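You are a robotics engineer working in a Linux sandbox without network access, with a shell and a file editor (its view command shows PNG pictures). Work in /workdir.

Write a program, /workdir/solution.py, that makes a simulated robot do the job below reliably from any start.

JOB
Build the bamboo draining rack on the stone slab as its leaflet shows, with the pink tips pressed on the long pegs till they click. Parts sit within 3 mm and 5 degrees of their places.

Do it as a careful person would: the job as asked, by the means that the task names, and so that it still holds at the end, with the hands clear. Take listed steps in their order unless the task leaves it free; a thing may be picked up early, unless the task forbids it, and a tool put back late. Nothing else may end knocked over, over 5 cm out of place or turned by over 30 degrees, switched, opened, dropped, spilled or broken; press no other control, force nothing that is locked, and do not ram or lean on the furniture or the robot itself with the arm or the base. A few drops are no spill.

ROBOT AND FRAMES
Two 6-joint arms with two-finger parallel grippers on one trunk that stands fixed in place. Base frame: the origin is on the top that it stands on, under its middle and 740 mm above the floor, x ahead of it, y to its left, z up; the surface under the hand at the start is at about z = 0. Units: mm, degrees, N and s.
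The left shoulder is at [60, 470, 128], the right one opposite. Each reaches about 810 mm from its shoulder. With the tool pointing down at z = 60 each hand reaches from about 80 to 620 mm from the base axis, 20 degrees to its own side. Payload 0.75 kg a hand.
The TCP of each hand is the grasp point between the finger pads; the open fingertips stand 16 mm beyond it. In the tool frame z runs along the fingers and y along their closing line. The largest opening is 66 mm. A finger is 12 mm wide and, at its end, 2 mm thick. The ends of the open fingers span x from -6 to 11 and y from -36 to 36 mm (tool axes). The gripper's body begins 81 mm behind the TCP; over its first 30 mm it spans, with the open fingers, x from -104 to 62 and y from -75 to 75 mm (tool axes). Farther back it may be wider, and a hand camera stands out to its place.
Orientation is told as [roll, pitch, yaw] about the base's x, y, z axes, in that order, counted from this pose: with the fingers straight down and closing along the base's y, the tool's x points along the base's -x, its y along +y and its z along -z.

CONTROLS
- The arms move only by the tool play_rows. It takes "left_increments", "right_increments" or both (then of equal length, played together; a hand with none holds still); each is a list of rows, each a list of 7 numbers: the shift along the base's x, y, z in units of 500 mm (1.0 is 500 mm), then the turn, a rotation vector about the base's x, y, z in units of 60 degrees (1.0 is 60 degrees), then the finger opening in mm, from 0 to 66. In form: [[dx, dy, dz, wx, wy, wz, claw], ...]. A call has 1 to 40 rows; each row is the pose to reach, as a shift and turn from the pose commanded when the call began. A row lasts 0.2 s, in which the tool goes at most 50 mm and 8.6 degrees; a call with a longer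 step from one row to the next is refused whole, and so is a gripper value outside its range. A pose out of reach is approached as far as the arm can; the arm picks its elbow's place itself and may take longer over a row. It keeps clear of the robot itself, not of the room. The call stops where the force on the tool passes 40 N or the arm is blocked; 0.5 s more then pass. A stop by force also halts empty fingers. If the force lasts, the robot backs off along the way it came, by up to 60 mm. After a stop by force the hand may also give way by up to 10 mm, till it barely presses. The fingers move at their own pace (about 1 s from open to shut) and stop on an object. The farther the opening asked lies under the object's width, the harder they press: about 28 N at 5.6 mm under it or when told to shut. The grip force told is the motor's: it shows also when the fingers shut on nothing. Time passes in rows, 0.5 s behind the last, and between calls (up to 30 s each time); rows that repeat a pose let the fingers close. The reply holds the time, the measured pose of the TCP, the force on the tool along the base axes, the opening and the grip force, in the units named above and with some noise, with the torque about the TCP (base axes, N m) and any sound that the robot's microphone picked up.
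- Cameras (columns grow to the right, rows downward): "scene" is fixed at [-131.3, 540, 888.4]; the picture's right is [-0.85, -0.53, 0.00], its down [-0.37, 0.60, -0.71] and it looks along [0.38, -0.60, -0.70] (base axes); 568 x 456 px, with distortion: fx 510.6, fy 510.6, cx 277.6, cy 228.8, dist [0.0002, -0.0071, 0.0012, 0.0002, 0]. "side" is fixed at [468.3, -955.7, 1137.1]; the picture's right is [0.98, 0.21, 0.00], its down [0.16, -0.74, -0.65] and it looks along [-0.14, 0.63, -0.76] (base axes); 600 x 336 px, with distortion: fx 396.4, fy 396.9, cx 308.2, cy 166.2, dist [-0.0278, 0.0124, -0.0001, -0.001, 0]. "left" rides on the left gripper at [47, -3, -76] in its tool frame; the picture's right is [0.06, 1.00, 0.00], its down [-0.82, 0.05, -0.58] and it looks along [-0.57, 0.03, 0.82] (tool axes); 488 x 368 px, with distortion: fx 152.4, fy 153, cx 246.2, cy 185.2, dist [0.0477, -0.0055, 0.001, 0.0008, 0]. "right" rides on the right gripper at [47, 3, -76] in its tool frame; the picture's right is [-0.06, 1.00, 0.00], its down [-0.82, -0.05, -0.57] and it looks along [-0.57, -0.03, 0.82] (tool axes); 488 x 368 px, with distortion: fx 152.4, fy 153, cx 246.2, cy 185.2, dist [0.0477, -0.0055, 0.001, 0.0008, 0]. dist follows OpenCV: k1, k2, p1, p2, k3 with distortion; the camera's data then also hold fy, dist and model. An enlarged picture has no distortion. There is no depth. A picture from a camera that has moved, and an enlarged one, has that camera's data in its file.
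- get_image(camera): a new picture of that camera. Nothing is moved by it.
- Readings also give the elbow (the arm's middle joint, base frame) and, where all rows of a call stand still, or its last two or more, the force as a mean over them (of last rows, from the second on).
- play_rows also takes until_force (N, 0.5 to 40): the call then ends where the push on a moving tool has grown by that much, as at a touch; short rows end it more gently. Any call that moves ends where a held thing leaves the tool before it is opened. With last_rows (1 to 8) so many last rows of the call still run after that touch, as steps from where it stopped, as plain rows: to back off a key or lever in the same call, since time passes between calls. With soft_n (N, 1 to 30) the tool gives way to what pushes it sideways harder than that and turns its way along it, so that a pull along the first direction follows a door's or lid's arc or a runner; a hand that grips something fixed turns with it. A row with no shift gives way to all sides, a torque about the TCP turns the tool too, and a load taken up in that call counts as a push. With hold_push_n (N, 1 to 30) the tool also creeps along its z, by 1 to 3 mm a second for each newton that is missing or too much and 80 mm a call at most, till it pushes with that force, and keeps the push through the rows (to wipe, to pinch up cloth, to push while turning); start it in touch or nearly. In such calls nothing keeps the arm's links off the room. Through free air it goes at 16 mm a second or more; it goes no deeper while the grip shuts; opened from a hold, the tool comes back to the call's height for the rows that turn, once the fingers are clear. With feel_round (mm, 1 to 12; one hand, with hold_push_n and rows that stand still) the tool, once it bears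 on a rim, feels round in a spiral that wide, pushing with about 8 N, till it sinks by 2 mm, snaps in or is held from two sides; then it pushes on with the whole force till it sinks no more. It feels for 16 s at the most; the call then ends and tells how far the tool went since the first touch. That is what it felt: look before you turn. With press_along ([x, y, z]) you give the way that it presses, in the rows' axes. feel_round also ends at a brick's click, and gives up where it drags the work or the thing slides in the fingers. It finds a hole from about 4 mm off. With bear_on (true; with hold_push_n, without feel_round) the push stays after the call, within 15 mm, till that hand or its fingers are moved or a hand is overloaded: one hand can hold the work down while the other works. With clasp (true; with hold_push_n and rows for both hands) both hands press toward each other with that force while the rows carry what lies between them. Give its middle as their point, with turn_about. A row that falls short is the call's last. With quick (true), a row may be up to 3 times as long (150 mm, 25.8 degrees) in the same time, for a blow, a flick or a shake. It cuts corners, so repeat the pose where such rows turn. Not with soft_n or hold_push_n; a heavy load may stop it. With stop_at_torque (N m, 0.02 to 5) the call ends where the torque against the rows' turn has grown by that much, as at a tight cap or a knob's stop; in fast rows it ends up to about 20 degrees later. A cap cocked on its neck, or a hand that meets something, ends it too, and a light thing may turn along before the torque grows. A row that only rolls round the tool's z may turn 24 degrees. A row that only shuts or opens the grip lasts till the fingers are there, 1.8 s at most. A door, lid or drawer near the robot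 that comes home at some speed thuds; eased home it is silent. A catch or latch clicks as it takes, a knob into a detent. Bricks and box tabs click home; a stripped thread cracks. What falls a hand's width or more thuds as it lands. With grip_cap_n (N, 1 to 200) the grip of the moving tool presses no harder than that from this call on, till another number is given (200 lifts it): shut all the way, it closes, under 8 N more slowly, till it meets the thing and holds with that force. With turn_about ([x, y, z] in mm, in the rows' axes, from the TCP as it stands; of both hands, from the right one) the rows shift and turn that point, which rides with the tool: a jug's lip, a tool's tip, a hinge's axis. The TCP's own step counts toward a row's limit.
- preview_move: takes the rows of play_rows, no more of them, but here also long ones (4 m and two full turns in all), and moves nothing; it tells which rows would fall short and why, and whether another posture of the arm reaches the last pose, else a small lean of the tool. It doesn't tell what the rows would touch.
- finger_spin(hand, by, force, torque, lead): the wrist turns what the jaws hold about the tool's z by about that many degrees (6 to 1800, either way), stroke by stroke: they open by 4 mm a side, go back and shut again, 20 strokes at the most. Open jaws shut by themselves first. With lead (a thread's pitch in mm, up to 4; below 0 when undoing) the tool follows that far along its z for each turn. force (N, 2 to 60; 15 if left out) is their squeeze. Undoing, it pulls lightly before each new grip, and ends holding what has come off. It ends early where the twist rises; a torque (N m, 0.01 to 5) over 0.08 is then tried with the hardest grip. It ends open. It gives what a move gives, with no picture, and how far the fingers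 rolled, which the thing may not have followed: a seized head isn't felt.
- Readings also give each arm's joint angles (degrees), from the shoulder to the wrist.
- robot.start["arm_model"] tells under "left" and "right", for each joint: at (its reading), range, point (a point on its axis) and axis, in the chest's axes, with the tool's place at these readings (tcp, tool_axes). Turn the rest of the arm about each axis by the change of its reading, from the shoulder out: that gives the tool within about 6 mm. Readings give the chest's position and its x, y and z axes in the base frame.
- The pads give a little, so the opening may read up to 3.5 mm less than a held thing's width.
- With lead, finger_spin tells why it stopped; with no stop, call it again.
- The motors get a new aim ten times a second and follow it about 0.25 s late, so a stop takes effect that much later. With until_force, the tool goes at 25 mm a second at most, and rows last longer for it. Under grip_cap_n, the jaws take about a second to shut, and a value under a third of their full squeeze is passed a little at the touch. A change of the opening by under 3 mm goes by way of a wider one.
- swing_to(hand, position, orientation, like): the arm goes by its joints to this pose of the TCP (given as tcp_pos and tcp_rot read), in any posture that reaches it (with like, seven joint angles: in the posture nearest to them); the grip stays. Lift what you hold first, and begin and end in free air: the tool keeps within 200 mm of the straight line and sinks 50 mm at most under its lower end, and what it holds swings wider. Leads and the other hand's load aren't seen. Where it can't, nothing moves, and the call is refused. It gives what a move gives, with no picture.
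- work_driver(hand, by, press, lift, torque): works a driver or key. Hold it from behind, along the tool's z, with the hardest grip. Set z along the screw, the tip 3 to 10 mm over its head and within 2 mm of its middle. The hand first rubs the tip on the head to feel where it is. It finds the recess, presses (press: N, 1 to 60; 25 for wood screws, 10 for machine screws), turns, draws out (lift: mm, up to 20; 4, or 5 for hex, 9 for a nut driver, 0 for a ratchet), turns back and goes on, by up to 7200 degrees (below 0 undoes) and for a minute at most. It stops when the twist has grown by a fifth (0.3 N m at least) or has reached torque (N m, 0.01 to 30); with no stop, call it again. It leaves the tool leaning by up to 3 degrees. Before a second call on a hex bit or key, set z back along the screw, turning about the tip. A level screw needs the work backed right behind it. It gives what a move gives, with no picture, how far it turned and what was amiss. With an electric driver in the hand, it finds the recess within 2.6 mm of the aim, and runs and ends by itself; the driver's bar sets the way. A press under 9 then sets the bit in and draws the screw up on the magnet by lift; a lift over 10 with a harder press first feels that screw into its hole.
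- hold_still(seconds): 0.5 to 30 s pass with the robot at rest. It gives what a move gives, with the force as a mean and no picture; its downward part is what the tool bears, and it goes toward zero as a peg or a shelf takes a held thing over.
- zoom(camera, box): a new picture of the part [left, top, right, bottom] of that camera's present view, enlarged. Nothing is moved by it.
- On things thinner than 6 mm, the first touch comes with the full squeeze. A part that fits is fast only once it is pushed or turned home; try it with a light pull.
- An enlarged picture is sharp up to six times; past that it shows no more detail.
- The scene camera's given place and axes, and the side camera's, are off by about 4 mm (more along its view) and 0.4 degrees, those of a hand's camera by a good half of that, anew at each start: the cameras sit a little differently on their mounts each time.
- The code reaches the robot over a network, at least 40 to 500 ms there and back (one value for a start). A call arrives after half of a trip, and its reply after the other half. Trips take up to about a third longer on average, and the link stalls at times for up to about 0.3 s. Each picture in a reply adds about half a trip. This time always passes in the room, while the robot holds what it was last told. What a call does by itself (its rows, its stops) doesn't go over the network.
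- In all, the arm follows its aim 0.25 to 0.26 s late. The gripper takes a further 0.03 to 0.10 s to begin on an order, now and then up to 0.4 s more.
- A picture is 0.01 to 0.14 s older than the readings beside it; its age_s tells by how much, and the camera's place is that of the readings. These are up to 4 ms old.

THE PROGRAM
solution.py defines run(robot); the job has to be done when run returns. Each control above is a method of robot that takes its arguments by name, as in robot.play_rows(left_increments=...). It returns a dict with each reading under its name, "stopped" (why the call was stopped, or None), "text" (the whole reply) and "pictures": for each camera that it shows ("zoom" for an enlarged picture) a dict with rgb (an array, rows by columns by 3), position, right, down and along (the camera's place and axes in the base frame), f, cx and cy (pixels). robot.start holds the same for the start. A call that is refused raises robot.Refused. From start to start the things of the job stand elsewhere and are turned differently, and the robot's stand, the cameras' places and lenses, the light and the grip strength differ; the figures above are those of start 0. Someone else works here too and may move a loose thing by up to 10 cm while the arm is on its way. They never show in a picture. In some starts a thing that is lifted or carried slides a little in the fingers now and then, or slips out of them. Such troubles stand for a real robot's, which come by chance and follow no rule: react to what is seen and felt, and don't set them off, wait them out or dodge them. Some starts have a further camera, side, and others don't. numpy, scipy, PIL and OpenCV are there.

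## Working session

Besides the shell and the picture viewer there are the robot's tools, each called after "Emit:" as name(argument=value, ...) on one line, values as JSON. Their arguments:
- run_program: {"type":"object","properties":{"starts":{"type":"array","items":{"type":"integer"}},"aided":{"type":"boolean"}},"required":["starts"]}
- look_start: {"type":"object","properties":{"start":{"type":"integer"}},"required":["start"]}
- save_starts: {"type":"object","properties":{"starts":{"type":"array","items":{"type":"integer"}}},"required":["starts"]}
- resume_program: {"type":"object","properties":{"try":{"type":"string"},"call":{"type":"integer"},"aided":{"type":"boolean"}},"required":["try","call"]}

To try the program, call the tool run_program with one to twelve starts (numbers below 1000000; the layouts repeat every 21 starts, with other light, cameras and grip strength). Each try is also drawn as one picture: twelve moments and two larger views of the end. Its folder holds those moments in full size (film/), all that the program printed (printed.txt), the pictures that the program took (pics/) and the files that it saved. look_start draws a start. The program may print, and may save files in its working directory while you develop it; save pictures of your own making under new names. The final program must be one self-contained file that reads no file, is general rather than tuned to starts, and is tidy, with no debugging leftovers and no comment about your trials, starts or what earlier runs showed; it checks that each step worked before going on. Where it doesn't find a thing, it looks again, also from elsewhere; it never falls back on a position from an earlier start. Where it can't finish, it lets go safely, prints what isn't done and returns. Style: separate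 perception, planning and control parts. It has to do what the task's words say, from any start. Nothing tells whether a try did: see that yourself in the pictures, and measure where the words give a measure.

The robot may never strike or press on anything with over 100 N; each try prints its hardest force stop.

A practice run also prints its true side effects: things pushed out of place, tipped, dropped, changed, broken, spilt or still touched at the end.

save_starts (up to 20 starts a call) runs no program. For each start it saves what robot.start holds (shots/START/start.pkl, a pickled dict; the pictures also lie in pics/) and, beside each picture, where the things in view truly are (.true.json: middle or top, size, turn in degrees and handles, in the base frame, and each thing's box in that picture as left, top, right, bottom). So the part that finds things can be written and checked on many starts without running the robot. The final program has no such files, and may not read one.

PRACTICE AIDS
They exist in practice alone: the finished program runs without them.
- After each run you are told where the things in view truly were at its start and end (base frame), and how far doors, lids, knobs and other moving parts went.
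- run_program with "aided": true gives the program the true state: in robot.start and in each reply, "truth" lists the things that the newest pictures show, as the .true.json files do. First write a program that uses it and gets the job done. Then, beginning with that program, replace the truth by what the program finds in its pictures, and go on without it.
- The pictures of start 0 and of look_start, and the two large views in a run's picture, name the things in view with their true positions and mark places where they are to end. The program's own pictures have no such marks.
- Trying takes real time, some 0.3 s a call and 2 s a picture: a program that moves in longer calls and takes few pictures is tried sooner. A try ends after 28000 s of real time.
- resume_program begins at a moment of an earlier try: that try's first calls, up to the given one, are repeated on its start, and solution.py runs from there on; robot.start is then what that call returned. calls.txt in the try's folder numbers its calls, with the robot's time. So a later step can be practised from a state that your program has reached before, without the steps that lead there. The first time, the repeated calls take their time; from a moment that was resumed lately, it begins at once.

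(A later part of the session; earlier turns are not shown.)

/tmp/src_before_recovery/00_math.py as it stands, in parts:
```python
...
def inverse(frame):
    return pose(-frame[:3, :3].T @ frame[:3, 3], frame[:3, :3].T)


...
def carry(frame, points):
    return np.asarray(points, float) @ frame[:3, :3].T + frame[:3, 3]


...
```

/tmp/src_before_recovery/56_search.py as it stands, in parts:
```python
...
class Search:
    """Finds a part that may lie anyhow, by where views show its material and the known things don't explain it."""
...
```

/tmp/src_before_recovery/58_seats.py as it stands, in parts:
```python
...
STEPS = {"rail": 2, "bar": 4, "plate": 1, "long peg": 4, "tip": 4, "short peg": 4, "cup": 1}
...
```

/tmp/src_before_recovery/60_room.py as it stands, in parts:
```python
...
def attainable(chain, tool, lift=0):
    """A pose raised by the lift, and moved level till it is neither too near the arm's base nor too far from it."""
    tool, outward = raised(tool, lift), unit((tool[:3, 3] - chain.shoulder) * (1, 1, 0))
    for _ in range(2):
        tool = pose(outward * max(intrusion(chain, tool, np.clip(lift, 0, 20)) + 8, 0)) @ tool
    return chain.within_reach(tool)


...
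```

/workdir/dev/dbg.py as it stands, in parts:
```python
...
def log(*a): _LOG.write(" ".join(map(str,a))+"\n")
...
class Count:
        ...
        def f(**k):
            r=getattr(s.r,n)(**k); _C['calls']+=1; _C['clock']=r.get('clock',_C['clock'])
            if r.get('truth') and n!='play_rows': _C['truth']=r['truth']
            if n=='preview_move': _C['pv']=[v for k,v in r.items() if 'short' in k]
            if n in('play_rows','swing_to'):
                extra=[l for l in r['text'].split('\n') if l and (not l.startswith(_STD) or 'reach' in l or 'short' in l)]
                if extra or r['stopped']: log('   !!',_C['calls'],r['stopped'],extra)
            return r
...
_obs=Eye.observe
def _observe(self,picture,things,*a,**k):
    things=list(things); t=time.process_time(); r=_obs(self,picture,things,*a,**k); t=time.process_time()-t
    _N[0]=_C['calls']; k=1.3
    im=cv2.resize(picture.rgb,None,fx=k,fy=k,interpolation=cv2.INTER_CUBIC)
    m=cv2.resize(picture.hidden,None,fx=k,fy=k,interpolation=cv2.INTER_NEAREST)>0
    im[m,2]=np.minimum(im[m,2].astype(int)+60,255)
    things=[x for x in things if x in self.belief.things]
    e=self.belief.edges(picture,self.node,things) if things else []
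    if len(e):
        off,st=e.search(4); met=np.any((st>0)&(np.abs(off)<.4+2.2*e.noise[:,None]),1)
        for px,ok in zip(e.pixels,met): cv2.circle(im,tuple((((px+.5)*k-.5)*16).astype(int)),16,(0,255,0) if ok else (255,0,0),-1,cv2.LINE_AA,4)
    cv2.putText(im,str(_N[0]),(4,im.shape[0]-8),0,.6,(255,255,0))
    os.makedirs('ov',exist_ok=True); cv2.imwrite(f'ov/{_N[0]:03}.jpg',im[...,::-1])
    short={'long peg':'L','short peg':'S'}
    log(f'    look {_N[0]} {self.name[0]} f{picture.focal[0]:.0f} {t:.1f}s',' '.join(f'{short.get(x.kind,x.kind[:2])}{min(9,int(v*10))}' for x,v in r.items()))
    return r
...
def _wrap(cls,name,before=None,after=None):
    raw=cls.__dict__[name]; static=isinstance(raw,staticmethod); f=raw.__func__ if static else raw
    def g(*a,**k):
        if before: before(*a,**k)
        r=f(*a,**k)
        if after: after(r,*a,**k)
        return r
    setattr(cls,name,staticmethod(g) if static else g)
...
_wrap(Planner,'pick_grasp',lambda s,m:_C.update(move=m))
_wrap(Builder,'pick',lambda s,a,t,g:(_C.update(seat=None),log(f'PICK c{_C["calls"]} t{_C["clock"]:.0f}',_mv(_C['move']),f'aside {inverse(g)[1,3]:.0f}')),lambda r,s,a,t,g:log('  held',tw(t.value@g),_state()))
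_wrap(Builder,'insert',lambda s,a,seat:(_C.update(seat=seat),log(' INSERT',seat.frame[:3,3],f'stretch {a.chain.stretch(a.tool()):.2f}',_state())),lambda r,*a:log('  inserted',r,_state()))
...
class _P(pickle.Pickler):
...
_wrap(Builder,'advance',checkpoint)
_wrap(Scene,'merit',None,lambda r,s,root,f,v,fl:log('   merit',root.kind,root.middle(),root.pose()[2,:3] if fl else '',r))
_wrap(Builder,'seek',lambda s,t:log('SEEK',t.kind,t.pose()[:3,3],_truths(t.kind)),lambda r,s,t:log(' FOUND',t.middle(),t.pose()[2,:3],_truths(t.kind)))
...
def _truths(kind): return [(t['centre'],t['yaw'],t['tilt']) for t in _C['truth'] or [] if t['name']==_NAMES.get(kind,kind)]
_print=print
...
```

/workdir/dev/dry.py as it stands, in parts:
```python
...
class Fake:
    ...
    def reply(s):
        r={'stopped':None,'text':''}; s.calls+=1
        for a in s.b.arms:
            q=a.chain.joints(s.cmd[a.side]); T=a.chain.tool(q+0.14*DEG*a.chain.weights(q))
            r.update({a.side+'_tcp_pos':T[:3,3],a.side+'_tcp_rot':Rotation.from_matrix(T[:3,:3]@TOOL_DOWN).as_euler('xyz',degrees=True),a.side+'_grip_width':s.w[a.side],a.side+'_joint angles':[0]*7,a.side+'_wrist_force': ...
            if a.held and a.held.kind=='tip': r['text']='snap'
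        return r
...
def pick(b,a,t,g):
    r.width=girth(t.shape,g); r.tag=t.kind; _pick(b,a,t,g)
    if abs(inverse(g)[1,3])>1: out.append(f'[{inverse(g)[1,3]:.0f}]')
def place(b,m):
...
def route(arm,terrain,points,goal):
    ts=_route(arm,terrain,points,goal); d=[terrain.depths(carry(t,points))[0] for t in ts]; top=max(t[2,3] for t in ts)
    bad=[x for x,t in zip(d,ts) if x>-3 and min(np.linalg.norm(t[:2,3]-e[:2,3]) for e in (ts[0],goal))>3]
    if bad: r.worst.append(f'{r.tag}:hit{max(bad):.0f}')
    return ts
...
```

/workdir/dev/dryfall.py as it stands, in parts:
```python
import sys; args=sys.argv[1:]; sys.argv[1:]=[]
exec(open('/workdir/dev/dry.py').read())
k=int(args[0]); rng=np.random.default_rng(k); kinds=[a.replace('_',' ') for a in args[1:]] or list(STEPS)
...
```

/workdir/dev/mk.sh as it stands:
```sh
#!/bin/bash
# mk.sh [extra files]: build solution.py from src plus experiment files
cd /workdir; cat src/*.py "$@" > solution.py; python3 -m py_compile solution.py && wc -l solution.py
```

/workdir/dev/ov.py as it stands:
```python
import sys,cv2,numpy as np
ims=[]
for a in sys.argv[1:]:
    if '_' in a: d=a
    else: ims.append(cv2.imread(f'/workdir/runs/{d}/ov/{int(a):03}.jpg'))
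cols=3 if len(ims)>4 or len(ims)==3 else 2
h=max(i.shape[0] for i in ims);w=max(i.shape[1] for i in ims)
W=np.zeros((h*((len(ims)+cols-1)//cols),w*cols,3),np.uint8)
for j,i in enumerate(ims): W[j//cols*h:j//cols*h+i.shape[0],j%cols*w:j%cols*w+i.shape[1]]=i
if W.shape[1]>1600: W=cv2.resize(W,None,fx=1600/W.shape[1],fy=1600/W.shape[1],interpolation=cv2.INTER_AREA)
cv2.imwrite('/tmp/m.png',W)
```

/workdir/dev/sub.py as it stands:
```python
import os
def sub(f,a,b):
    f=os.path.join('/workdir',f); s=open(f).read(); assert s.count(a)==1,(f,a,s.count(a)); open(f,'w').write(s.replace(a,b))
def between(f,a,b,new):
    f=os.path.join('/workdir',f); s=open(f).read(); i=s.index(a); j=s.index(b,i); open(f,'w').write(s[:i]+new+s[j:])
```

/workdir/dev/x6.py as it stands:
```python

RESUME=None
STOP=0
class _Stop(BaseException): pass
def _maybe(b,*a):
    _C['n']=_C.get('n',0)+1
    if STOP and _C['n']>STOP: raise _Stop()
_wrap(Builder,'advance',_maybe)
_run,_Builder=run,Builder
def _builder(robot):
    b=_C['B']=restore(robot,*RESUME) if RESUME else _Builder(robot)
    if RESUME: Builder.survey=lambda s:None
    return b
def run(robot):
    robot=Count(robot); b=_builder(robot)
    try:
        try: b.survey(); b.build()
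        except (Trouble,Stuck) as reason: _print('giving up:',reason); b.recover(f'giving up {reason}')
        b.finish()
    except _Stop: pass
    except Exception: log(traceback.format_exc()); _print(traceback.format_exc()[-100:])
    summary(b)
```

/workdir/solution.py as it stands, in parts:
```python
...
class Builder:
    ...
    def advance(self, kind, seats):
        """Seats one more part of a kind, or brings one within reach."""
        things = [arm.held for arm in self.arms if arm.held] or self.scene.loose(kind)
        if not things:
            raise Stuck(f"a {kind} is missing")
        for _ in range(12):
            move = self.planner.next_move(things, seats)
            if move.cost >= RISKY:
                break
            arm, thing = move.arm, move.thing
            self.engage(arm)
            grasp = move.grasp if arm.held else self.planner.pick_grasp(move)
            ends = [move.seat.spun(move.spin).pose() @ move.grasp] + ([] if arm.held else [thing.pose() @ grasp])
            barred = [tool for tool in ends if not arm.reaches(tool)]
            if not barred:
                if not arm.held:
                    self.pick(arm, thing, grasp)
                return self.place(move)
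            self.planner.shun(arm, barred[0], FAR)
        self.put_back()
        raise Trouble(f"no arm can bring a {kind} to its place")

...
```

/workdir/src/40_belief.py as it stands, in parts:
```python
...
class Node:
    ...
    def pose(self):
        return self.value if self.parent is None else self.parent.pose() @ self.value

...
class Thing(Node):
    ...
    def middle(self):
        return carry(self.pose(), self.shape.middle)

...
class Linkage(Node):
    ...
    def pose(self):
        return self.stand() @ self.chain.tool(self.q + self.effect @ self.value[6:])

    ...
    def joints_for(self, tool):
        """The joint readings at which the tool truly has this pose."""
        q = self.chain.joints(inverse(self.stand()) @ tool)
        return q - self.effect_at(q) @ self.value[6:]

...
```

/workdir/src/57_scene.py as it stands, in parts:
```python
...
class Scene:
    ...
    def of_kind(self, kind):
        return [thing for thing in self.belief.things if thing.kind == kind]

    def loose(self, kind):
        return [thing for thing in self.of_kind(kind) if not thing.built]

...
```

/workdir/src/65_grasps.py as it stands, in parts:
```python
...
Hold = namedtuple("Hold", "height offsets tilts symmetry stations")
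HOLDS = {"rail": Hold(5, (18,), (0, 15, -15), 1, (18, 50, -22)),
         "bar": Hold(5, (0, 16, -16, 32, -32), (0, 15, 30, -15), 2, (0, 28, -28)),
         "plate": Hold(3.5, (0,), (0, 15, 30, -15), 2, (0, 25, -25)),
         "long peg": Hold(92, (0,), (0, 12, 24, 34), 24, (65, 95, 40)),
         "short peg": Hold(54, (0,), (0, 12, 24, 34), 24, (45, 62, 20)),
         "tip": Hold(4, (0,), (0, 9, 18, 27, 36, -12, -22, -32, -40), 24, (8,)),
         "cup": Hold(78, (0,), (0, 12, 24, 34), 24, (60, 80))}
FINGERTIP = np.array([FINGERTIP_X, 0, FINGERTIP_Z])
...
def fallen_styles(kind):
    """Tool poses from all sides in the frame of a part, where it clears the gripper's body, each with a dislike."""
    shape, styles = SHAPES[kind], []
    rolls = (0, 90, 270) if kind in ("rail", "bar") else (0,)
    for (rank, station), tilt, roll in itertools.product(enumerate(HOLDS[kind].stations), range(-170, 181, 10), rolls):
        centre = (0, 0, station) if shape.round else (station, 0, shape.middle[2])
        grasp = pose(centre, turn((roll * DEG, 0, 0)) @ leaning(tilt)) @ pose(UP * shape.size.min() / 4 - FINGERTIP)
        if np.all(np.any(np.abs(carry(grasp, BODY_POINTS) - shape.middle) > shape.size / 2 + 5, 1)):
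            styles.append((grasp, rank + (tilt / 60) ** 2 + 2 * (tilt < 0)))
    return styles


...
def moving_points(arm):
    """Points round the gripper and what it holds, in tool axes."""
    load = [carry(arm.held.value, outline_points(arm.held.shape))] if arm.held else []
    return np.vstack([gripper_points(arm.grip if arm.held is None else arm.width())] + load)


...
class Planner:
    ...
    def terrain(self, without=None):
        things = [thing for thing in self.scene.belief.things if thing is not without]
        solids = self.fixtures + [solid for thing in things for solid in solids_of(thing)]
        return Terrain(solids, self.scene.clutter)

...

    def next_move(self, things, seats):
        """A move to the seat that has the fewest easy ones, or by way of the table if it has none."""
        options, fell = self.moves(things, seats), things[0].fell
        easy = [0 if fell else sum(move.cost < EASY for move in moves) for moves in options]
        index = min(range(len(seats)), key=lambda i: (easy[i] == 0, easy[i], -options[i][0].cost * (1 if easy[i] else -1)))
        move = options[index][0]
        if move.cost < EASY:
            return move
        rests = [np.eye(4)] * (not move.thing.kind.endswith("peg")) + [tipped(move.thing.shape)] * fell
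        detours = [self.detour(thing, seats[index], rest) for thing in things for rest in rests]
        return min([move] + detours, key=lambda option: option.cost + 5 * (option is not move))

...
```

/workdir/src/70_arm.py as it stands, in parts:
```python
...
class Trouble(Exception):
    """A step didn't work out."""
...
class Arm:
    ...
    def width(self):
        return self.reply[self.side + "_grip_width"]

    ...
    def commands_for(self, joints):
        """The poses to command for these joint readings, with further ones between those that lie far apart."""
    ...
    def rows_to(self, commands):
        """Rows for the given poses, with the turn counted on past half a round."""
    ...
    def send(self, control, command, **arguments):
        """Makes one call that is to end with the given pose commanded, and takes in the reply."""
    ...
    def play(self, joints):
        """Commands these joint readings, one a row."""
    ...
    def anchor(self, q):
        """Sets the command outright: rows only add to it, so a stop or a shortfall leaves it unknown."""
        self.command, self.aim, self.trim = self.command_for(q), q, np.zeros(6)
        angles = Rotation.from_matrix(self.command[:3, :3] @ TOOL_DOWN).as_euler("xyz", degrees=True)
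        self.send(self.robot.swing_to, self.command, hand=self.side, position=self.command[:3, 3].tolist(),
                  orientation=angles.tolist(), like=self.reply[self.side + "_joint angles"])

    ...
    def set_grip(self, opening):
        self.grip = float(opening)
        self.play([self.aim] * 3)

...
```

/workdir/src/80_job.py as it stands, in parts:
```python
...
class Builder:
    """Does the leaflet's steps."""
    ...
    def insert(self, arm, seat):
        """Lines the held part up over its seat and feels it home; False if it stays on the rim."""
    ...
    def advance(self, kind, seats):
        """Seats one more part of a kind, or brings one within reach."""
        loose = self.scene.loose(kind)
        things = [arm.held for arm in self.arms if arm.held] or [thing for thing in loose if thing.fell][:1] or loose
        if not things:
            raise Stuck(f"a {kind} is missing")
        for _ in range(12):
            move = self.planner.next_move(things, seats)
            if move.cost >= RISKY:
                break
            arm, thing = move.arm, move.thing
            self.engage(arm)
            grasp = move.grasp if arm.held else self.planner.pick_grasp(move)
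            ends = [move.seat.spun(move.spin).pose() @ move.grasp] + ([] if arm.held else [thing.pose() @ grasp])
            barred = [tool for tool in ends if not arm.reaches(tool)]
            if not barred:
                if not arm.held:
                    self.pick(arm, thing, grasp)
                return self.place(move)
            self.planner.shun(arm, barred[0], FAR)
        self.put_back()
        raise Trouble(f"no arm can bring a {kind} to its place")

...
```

```bash
cd /workdir; cat > dev/x7.py <<'EOF'

# drop harness
import zlib
CHANCE={'rail':.35,'bar':.5,'plate':.3,'long peg':.8,'tip':.8,'short peg':.8,'cup':.7}
_D={}
_travel=Builder.travel
def _dropping(self,arm,goal):
    if 'rng' not in _D:
        _D['rng']=rng=np.random.default_rng(zlib.crc32(self.eyes[0].wide.told.tobytes()))
        _D['plan']={k:int(rng.integers(STEPS[k])) for k,p in CHANCE.items() if rng.random()<p}; log('PLAN',_D['plan'])
    t=arm.held
    if t is None or _D['plan'].get(t.kind)!=sum(x.built for x in self.scene.of_kind(t.kind)): return _travel(self,arm,goal)
    del _D['plan'][t.kind]
    ts=route(arm,self.planner.terrain(t),moving_points(arm),attainable(arm.chain,goal))
    n=max(3,int(len(ts)*_D['rng'].uniform(.25,.95)))
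    cs=arm.commands_for([arm.joints_for(x) for x in ts[:n]])
    if len(cs)>30: arm.play([arm.joints_for(x) for x in ts[:n-4]]); cs=arm.commands_for([arm.joints_for(x) for x in ts[n-4:n]])
    rows=arm.rows_to(cs+cs[-1:]*2)
    for r in rows[-5:]: r[6]=min(66,arm.width()+14)
    arm.held=None
    with suppress(Trouble): arm.send(arm.robot.play_rows,cs[-1],**{arm.side+'_increments':rows})
    arm.anchor(arm.linkage.q); log('DROP',t.kind,f'c{_C["calls"]}',t.middle()); arm.held=t; arm.set_grip(0)
    raise Trouble('not dropped')
Builder.travel=_dropping
_frames=Search.frames
def _frames2(s,views,region):
    t=time.process_time(); r=_frames(s,views,region); _D['views']=views
    log('   frames',f'{time.process_time()-t:.1f}s',*[f'{f[:3,3].round()}{f[:3,0].round(1)}' for f in r[:3]]); return r
Search.frames=_frames2
_seek=Builder.seek
def _seek2(b,t):
    _D['views']=[]; was=t.pose(); c=_C['calls']
    try: _seek(b,t)
    finally:
        import copy
        vs=[]
        for v in _D['views']:
            p=copy.copy(v.picture); p.maps={}; p.rgb=cv2.imencode('.png',p.rgb)[1].tobytes(); p.smooth=p.tones=None; vs.append((v.eye,p,v.stance,v.table))
        for e in [a.eye for a in b.arms]+b.eyes: e.wide.maps={}
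        for arm in b.arms: arm.reply={k:v for k,v in arm.reply.items() if k!='pictures'}
        os.makedirs('seek',exist_ok=True)
        with open(f'seek/{c}.pkl','wb') as f: _P(f).dump((b,t,was,vs,_truths(t.kind)))
Builder.seek=_seek2
_step=Builder.step
def _step2(b,kind):
    try: _step(b,kind)
    except Stuck as e:
        log('STUCK',kind,e); _print('stuck',kind,e)
        if kind in('rail','bar') or any(a.held for a in b.arms): raise
        for t in b.belief.things: t.astray=False
Builder.step=_step2
EOF
sed -i 's/^STOP=.*/STOP=3/' dev/x6.py; sed "s/^CHANCE=.*/CHANCE={'rail':1}/; s/int(rng.integers(STEPS\[k\]))/0/" dev/x7.py > /tmp/x7.py; dev/mk.sh dev/dbg.py dev/x6.py /tmp/x7.py
```

```text
2678 solution.py
```

Emit:
run_program(starts=[12], aided=true)

```text
start 12: the program ran to its end; ended at 247 s after 135 calls; force stops 0; side effects: none; picture: runs/029_start12/film.png
truly, at the start (base frame, mm): drip slab middle [303.0, -134.0, 11.0], turned -86.0 degrees; notched rail middle [430.0, -157.0, 19.0], turned -92.0 degrees; notched rail middle [477.0, -135.0, 19.0], turned -90.0 degrees; cross bar middle [154.0, 184.0, 10.0], turned -136.0 degrees; cross bar middle [272.0, 120.0, 10.0], turned -168.0 degrees; cross bar middle [140.0, -132.0, 10.0], turned 164.0 degrees; cross bar middle [344.0, 135.0, 10.0], turned -2.0 degrees; long peg middle [235.0, -355.0, 69.0], turned -95.0 degrees; long peg middle [276.0, -359.0, 69.0], turned -95.0 degrees; long peg middle [317.0, -363.0, 69.0], turned -95.0 degrees; long peg middle [358.0, -366.0, 69.0], turned -95.0 degrees; short peg middle [231.0, -399.0, 46.0], turned -95.0 degrees; short peg middle [272.0, -403.0, 46.0], turned -95.0 degrees; short peg middle [313.0, -406.0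, 46.0], turned -95.0 degrees; short peg middle [354.0, -410.0, 46.0], turned -95.0 degrees; cup plate middle [458.0, 125.0, 7.0], turned 3.0 degrees
truly, at the end (base frame, mm): drip slab middle [303.0, -134.0, 11.0], turned -86.0 degrees; notched rail middle [450.0, -149.0, 11.0], turned -84.0 degrees; notched rail middle [404.0, -107.0, 19.0], turned -89.0 degrees; cross bar middle [154.0, 184.0, 10.0], turned -136.0 degrees; cross bar middle [272.0, 120.0, 10.0], turned -168.0 degrees; cross bar middle [140.0, -132.0, 10.0], turned 164.0 degrees; cross bar middle [344.0, 135.0, 10.0], turned -2.0 degrees; long peg middle [235.0, -355.0, 69.0], turned -95.0 degrees; long peg middle [276.0, -359.0, 69.0], turned -95.0 degrees; long peg middle [317.0, -363.0, 69.0], turned -95.0 degrees; long peg middle [358.0, -366.0, 69.0], turned -95.0 degrees; short peg middle [231.0, -399.0, 46.0], turned -95.0 degrees; short peg middle [272.0, -403.0, 46.0], turned -95.0 degrees; short peg middle [313.0, -406.0, 46.0], turned -95.0 degrees; short peg middle [354.0, -410.0, 46.0], turned -95.0 degrees; cup plate middle [458.0, 125.0, 7.0], turned 3.0 degrees
open: {'rail': 2, 'bar': 4, 'plate': 1, 'long peg': 4, 'tip': 4, 'short peg': 4, 'cup': 1} 135 244
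```

```bash
cd /workdir; awk '/SURVEYED/{p=1} p' runs/029_start12/log.txt | cut -c1-230 | head -70
```

```text
SURVEYED missing []
== checkpoint 72 rail
PICK c74 t115 right rail at [ 477. -134.    0.] cost 3.0 tilt 0 yaw -90 spin 0 aside 0
    look 77 r f152 0.1s sl8 ra6 ra8 ti9
    look 78 r f390 0.1s ra5 ra9
   glide w37.1 F[-1. -0. -0.] off[ 0.72 -0.84  0.76] dq [ 0.11  0.15 -0.11  0.04  0.11  0.23]
  held [ 0.81 -0.    0.88  0.   -0.05  0.  ] w21.3 F[-1. -1.  0.] off[ 0.33 -0.94  0.86]
DROP rail c82 [286.25 -94.85  62.32]
  recover w0.2 F[-0. -1. -0.] off[-0.4  -0.2   0.09]
## c83 t141 setback: the rail has slipped out of the fingers
SEEK rail [285.9  -95.58   0.  ] [([431.0, -157.0, 19.0], -92.0, 0), ([411.0, -106.0, 25.0], -91.0, 19)]
    look 87 r f152 0.3s sl5 ra4 ra0 pl9 ba9 ba9 ba9 ti7
    look 88 r f301 0.3s sl7 ra3 ra0 ba9 ba7 ba8
    look 89 r f361 0.5s sl6 ra3 ra0 pl8
   frames 0.7s [ 411. -100.    5.][ 0.  1. -0.] [410. -97.   6.][0. 1. 0.] [ 411. -100.    7.][0. 1. 0.]
    look 93 r f152 0.1s sl9 ra3 ra0 pl9 ba8 ba7 ba7
    look 94 r f314 0.2s sl9 ra3 ra0 pl9 ba9 ba5 ba6
    look 95 r f323 0.3s sl9 ra4 ra0 pl8 ba4 ba7
   frames 1.6s [410. -96.   7.][-0. -1.  0.] [410. -96.   7.][ 0.  1. -0.] [ 409. -100.    8.][ 0.  1. -0.]
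    look 99 r f152 0.3s sl7 ra5 ra0 pl9 ba9 ba9 ba8 ti2
    look 100 r f446 0.5s sl9 ra3 ra0 ba4
    look 101 r f421 0.6s sl9 ra4 ra0 pl7
   frames 2.7s [409. -96.   7.][ 0.  1. -0.] [ 407. -100.   10.][-0. -1.  0.] [ 407. -105.   10.][-0. -1.  0.]
    look 102 r f386 0.3s ra4
    look 102 r f425 0.0s ra4
    look 102 r f468 0.0s ra4
   merit rail [ 408.38 -103.34   16.01] [-0.02  0.3   0.95] [0.44 0.09]
    look 102 r f386 0.2s ra6
    look 102 r f425 0.0s ra2
    look 102 r f468 0.1s ra2
   merit rail [ 410.13 -104.27   12.22] [-0.06  0.93 -0.35] [ 0.38 -0.12]
    look 102 r f386 0.1s ra4
    look 102 r f425 0.0s ra4
    look 102 r f468 0.0s ra6
   merit rail [ 408.66 -101.3    14.72] [-0.03 -0.3  -0.95] [ 0.51 -0.14]
    look 102 r f386 0.2s ra1
    look 102 r f425 0.2s ra1
    look 102 r f468 0.2s ra0
   merit rail [408.6  -96.01   7.18] [-0.01 -1.   -0.  ] [0.13 0.03]
    look 102 r f386 0.2s ra8
    look 102 r f425 0.0s ra8
    look 102 r f468 0.0s ra9
   merit rail [ 408.8  -102.89   15.21] [ 0.02 -0.3   0.95] [0.85 0.54]
    look 102 r f386 0.2s ra4
    look 102 r f425 0.1s ra3
    look 102 r f468 0.0s ra4
   merit rail [ 408.75 -103.57   17.57] [0.02 0.94 0.35] [0.41 0.09]
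    look 102 r f386 0.2s ra4
    look 102 r f425 0.0s ra3
    look 102 r f468 0.0s ra7
   merit rail [ 408.47 -102.33   15.18] [ 0.02  0.3  -0.95] [ 0.51 -0.12]
    look 102 r f386 0.2s ra7
    look 102 r f425 0.0s ra6
    look 102 r f468 0.0s ra5
   merit rail [ 409.18 -102.92   17.19] [ 0.02 -0.94 -0.35] [ 0.67 -0.08]
 FOUND [ 408.8  -102.89   15.21] [ 0.02 -0.3   0.95] [([431.0, -157.0, 19.0], -92.0, 0), ([411.0, -106.0, 25.0], -91.0, 19)]
== checkpoint 102 rail
PICK c104 t166 right rail at [ 405. -103.    4.] cost 40.2 tilt 10 yaw -88 spin 0 aside 0
    look 107 r f152 0.2s sl9 ra7 ra7 ba8 ho9 L2 L2 S6
    look 108 r f433 0.1s ra9 ra9
   glide w42.0 F[-4. -3.  2.] off[0.77 2.69 6.63] dq [-0.17  0.67  0.28 -0.05 -0.03 -0.03]
   glide w41.8 F[0. 1. 8.] off[1.09 2.7  6.31] dq [-0.08  0.76  0.08 -0.19  0.27 -0.  ]
   glide w41.4 F[ 3.  3. 11.] off[1.2  2.6  6.29] dq [-0.07  0.46  0.57 -0.18 -0.27  0.03]
   glide w41.3 F[ 4.  3. 16.] off[1.3 2.6 5.9] dq [-0.05  0.42  0.56 -0.21 -0.22 -0.04]
  recover w41.3 F[ 4.  3. 16.] off[1.3 2.6 5.9]
## c112 t207 setback: the right arm doesn't get to its aim
== checkpoint 113 rail
PICK c115 t208 right rail at [ 404. -105.    5.] cost 38.8 tilt 10 yaw -94 spin 0 aside 0
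    look 118 r f152 0.1s sl9 ra0 ra4 ba8 ho9 L9 L9 S9 S8
    look 119 r f386 0.1s ra0 ra1
```

```bash
cd /workdir; python3 dev/ov.py 029_start12 87 88 93 95 108 119; awk '/c112 t207/{p=1} p' runs/029_start12/log.txt | grep -v 'look\|merit' | cut -c1-230 | head -30
```

```text
## c112 t207 setback: the right arm doesn't get to its aim
== checkpoint 113 rail
PICK c115 t208 right rail at [ 404. -105.    5.] cost 38.8 tilt 10 yaw -94 spin 0 aside 0
  recover w42.1 F[ 5.  3. -0.] off[-0.2  -0.62 -9.43]
## c119 t218 setback: the rail isn't where it was
SEEK rail [ 401.27 -105.87    4.83] [([450.0, -149.0, 11.0], -84.0, 90), ([404.0, -107.0, 19.0], -89.0, 0)]
   frames 0.4s [404. -98.   8.][ 0.  1. -0.] [581.  72.   4.][-0.5 -0.7  0.4] [ 590. -238.  -34.][-0.6  0.1  0.8]
   frames 0.9s [404. -83.   9.][-0.  1. -0.] [ 403. -169.   12.][-0.   1.   0.2] [ 615. -181.  -14.][-0.7 -0.1  0.7]
   frames 1.4s [405. -99.   7.][ 0. -1.  0.] [ 406. -142.   11.][-0.   1.   0.1] [ 403. -140.   13.][-0. -1.  0.]
 FOUND [ 405.37 -104.45   11.99] [0.   0.02 1.  ] [([450.0, -149.0, 11.0], -84.0, 90), ([404.0, -107.0, 19.0], -89.0, 0)]
```

View /tmp/m.png

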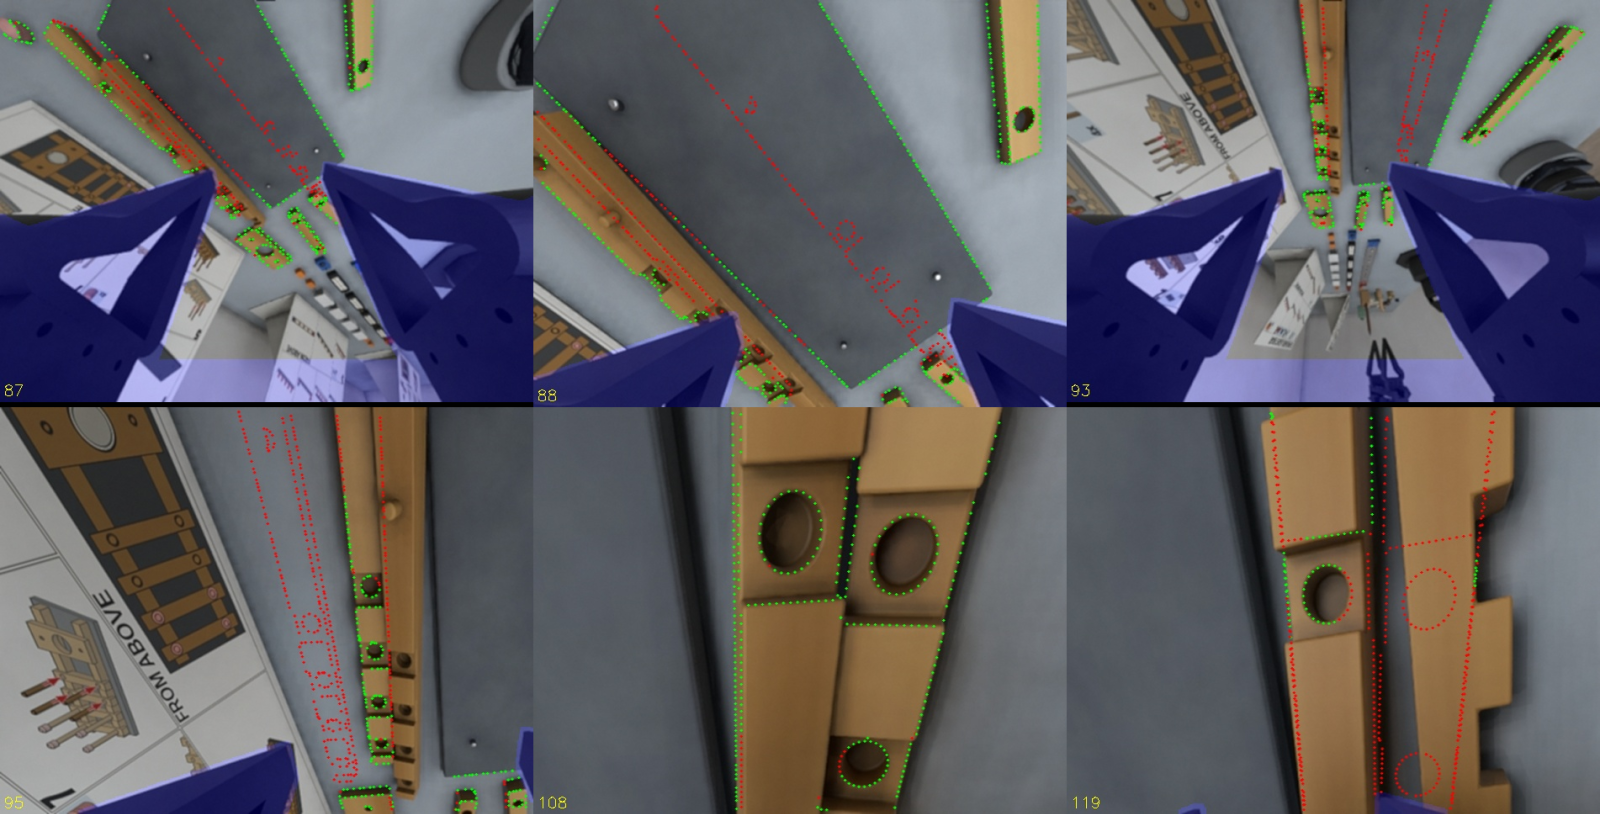

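```bash
cd /workdir; cat > /tmp/e3.py <<'EOF'
import sys; sys.path.insert(0,'/workdir/dev')
from sub import *
f='src/65_grasps.py'
sub(f,'(18, 50, -22))','(18, -22, 55, -68, 120, -112, 145, -150))')
sub(f,'(0, 28, -28))','(0, 28, -28, 67, -67))')
sub(f,'(0, 25, -25))','(0, 25, -25, 55, -55))')
sub(f,'(65, 95, 40))','(65, 95, 40, 109, 10))')
sub(f,'(45, 62, 20))','(45, 68, 25, 7))')
sub(f,'(60, 80))','(60, 85, 30))')
sub(f,'rank + (tilt / 60) ** 2','1.5 * rank + (tilt / 60) ** 2')
sub(f,'''    def next_move(self, things, seats):
        """A move to the seat''','''    def next_move(self, things, seats):
        """The move to make next; a part that fell goes first, unless it is hemmed in."""
        groups = [[thing] for thing in things if thing.fell] + [[thing for thing in things if not thing.fell]]
        return min((self.best_move(group, seats) for group in groups if group), key=lambda move: move.cost - 20 * move.thing.fell)

    def best_move(self, things, seats):
        """A move to the seat''')
sub('src/80_job.py','''        loose = self.scene.loose(kind)
        things = [arm.held for arm in self.arms if arm.held] or [thing for thing in loose if thing.fell][:1] or loose
''','''        things = [arm.held for arm in self.arms if arm.held] or self.scene.loose(kind)
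''')
sub('dev/dbg.py',"aside {inverse(g)[1,3]:.0f}","aside {carry(inverse(g),t.shape.middle)[1]:.0f} at {carry(g,FINGERTIP).round()} tool {(t.pose()@g)[2,:3]}")
sub('dev/dry.py',"if abs(inverse(g)[1,3])>1: out.append(f'[{inverse(g)[1,3]:.0f}]')","if abs(carry(inverse(g),t.shape.middle)[1])>1: out.append('[]')")
sub('dev/dbg.py',"def _observe(self,picture,things,*a,**k):\n","def _observe(self,picture,things,*a,**k):\n    if _C.get('quiet'): return _obs(self,picture,things)\n")
sub('dev/dbg.py',"_wrap(Scene,'merit',None,lambda r,s,root,f,v,fl:log(","_wrap(Scene,'merit',lambda *a:_C.update(quiet=1),lambda r,s,root,f,v,fl:_C.update(quiet=0) or log(")
EOF
python3 /tmp/e3.py; (python3 dev/dryfall.py 3 rail bar long_peg > /tmp/o1 2>&1 &  python3 dev/dryfall.py 6 tip short_peg cup plate > /tmp/o2 2>&1; wait); cat /tmp/o1 /tmp/o2
```

```text
rail 90 [ 390. -100.] -92 r:r~4t90 r1t30 16s []
rail 270 [ 412. -118.] 91 r:r~3t90 r1t30 15s []
bar 90 [ 390. -143.] 1 b:r~3t90 r1t40 18s []
bar 180 [ 423. -191.] 117 b:r~9t140 r3t50 17s []
long peg 0 [ 351. -115.] 64 l:r4t60 7s []
long peg 0 [ 183. -297.] -172 l:r~6t90 r1t50 33s []
plate 0 [153.  89.] 118 p:r1t15 1s []
tip 0 [ 464. -184.] 46 t:r~7t80 r4t50 24s []
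tip 0 [ 195. -307.] -1 t:r~6t90 r4t60 22s []
short peg 0 [174.  33.] 118 s:l5t60 7s []
short peg 0 [ 481. -370.] -94 s:r5t60 6s []
cup 0 [207.  78.] 175 c:r3t60 2s []
```

```bash
cd /workdir; sed -i 's/^STOP=.*/STOP=0/' dev/x6.py; dev/mk.sh dev/dbg.py dev/x6.py dev/x7.py; free -m | head -2
```

```text
2683 solution.py
               total        used        free      shared  buff/cache   available
Mem:            3987         362        3545          13         313        3624
```

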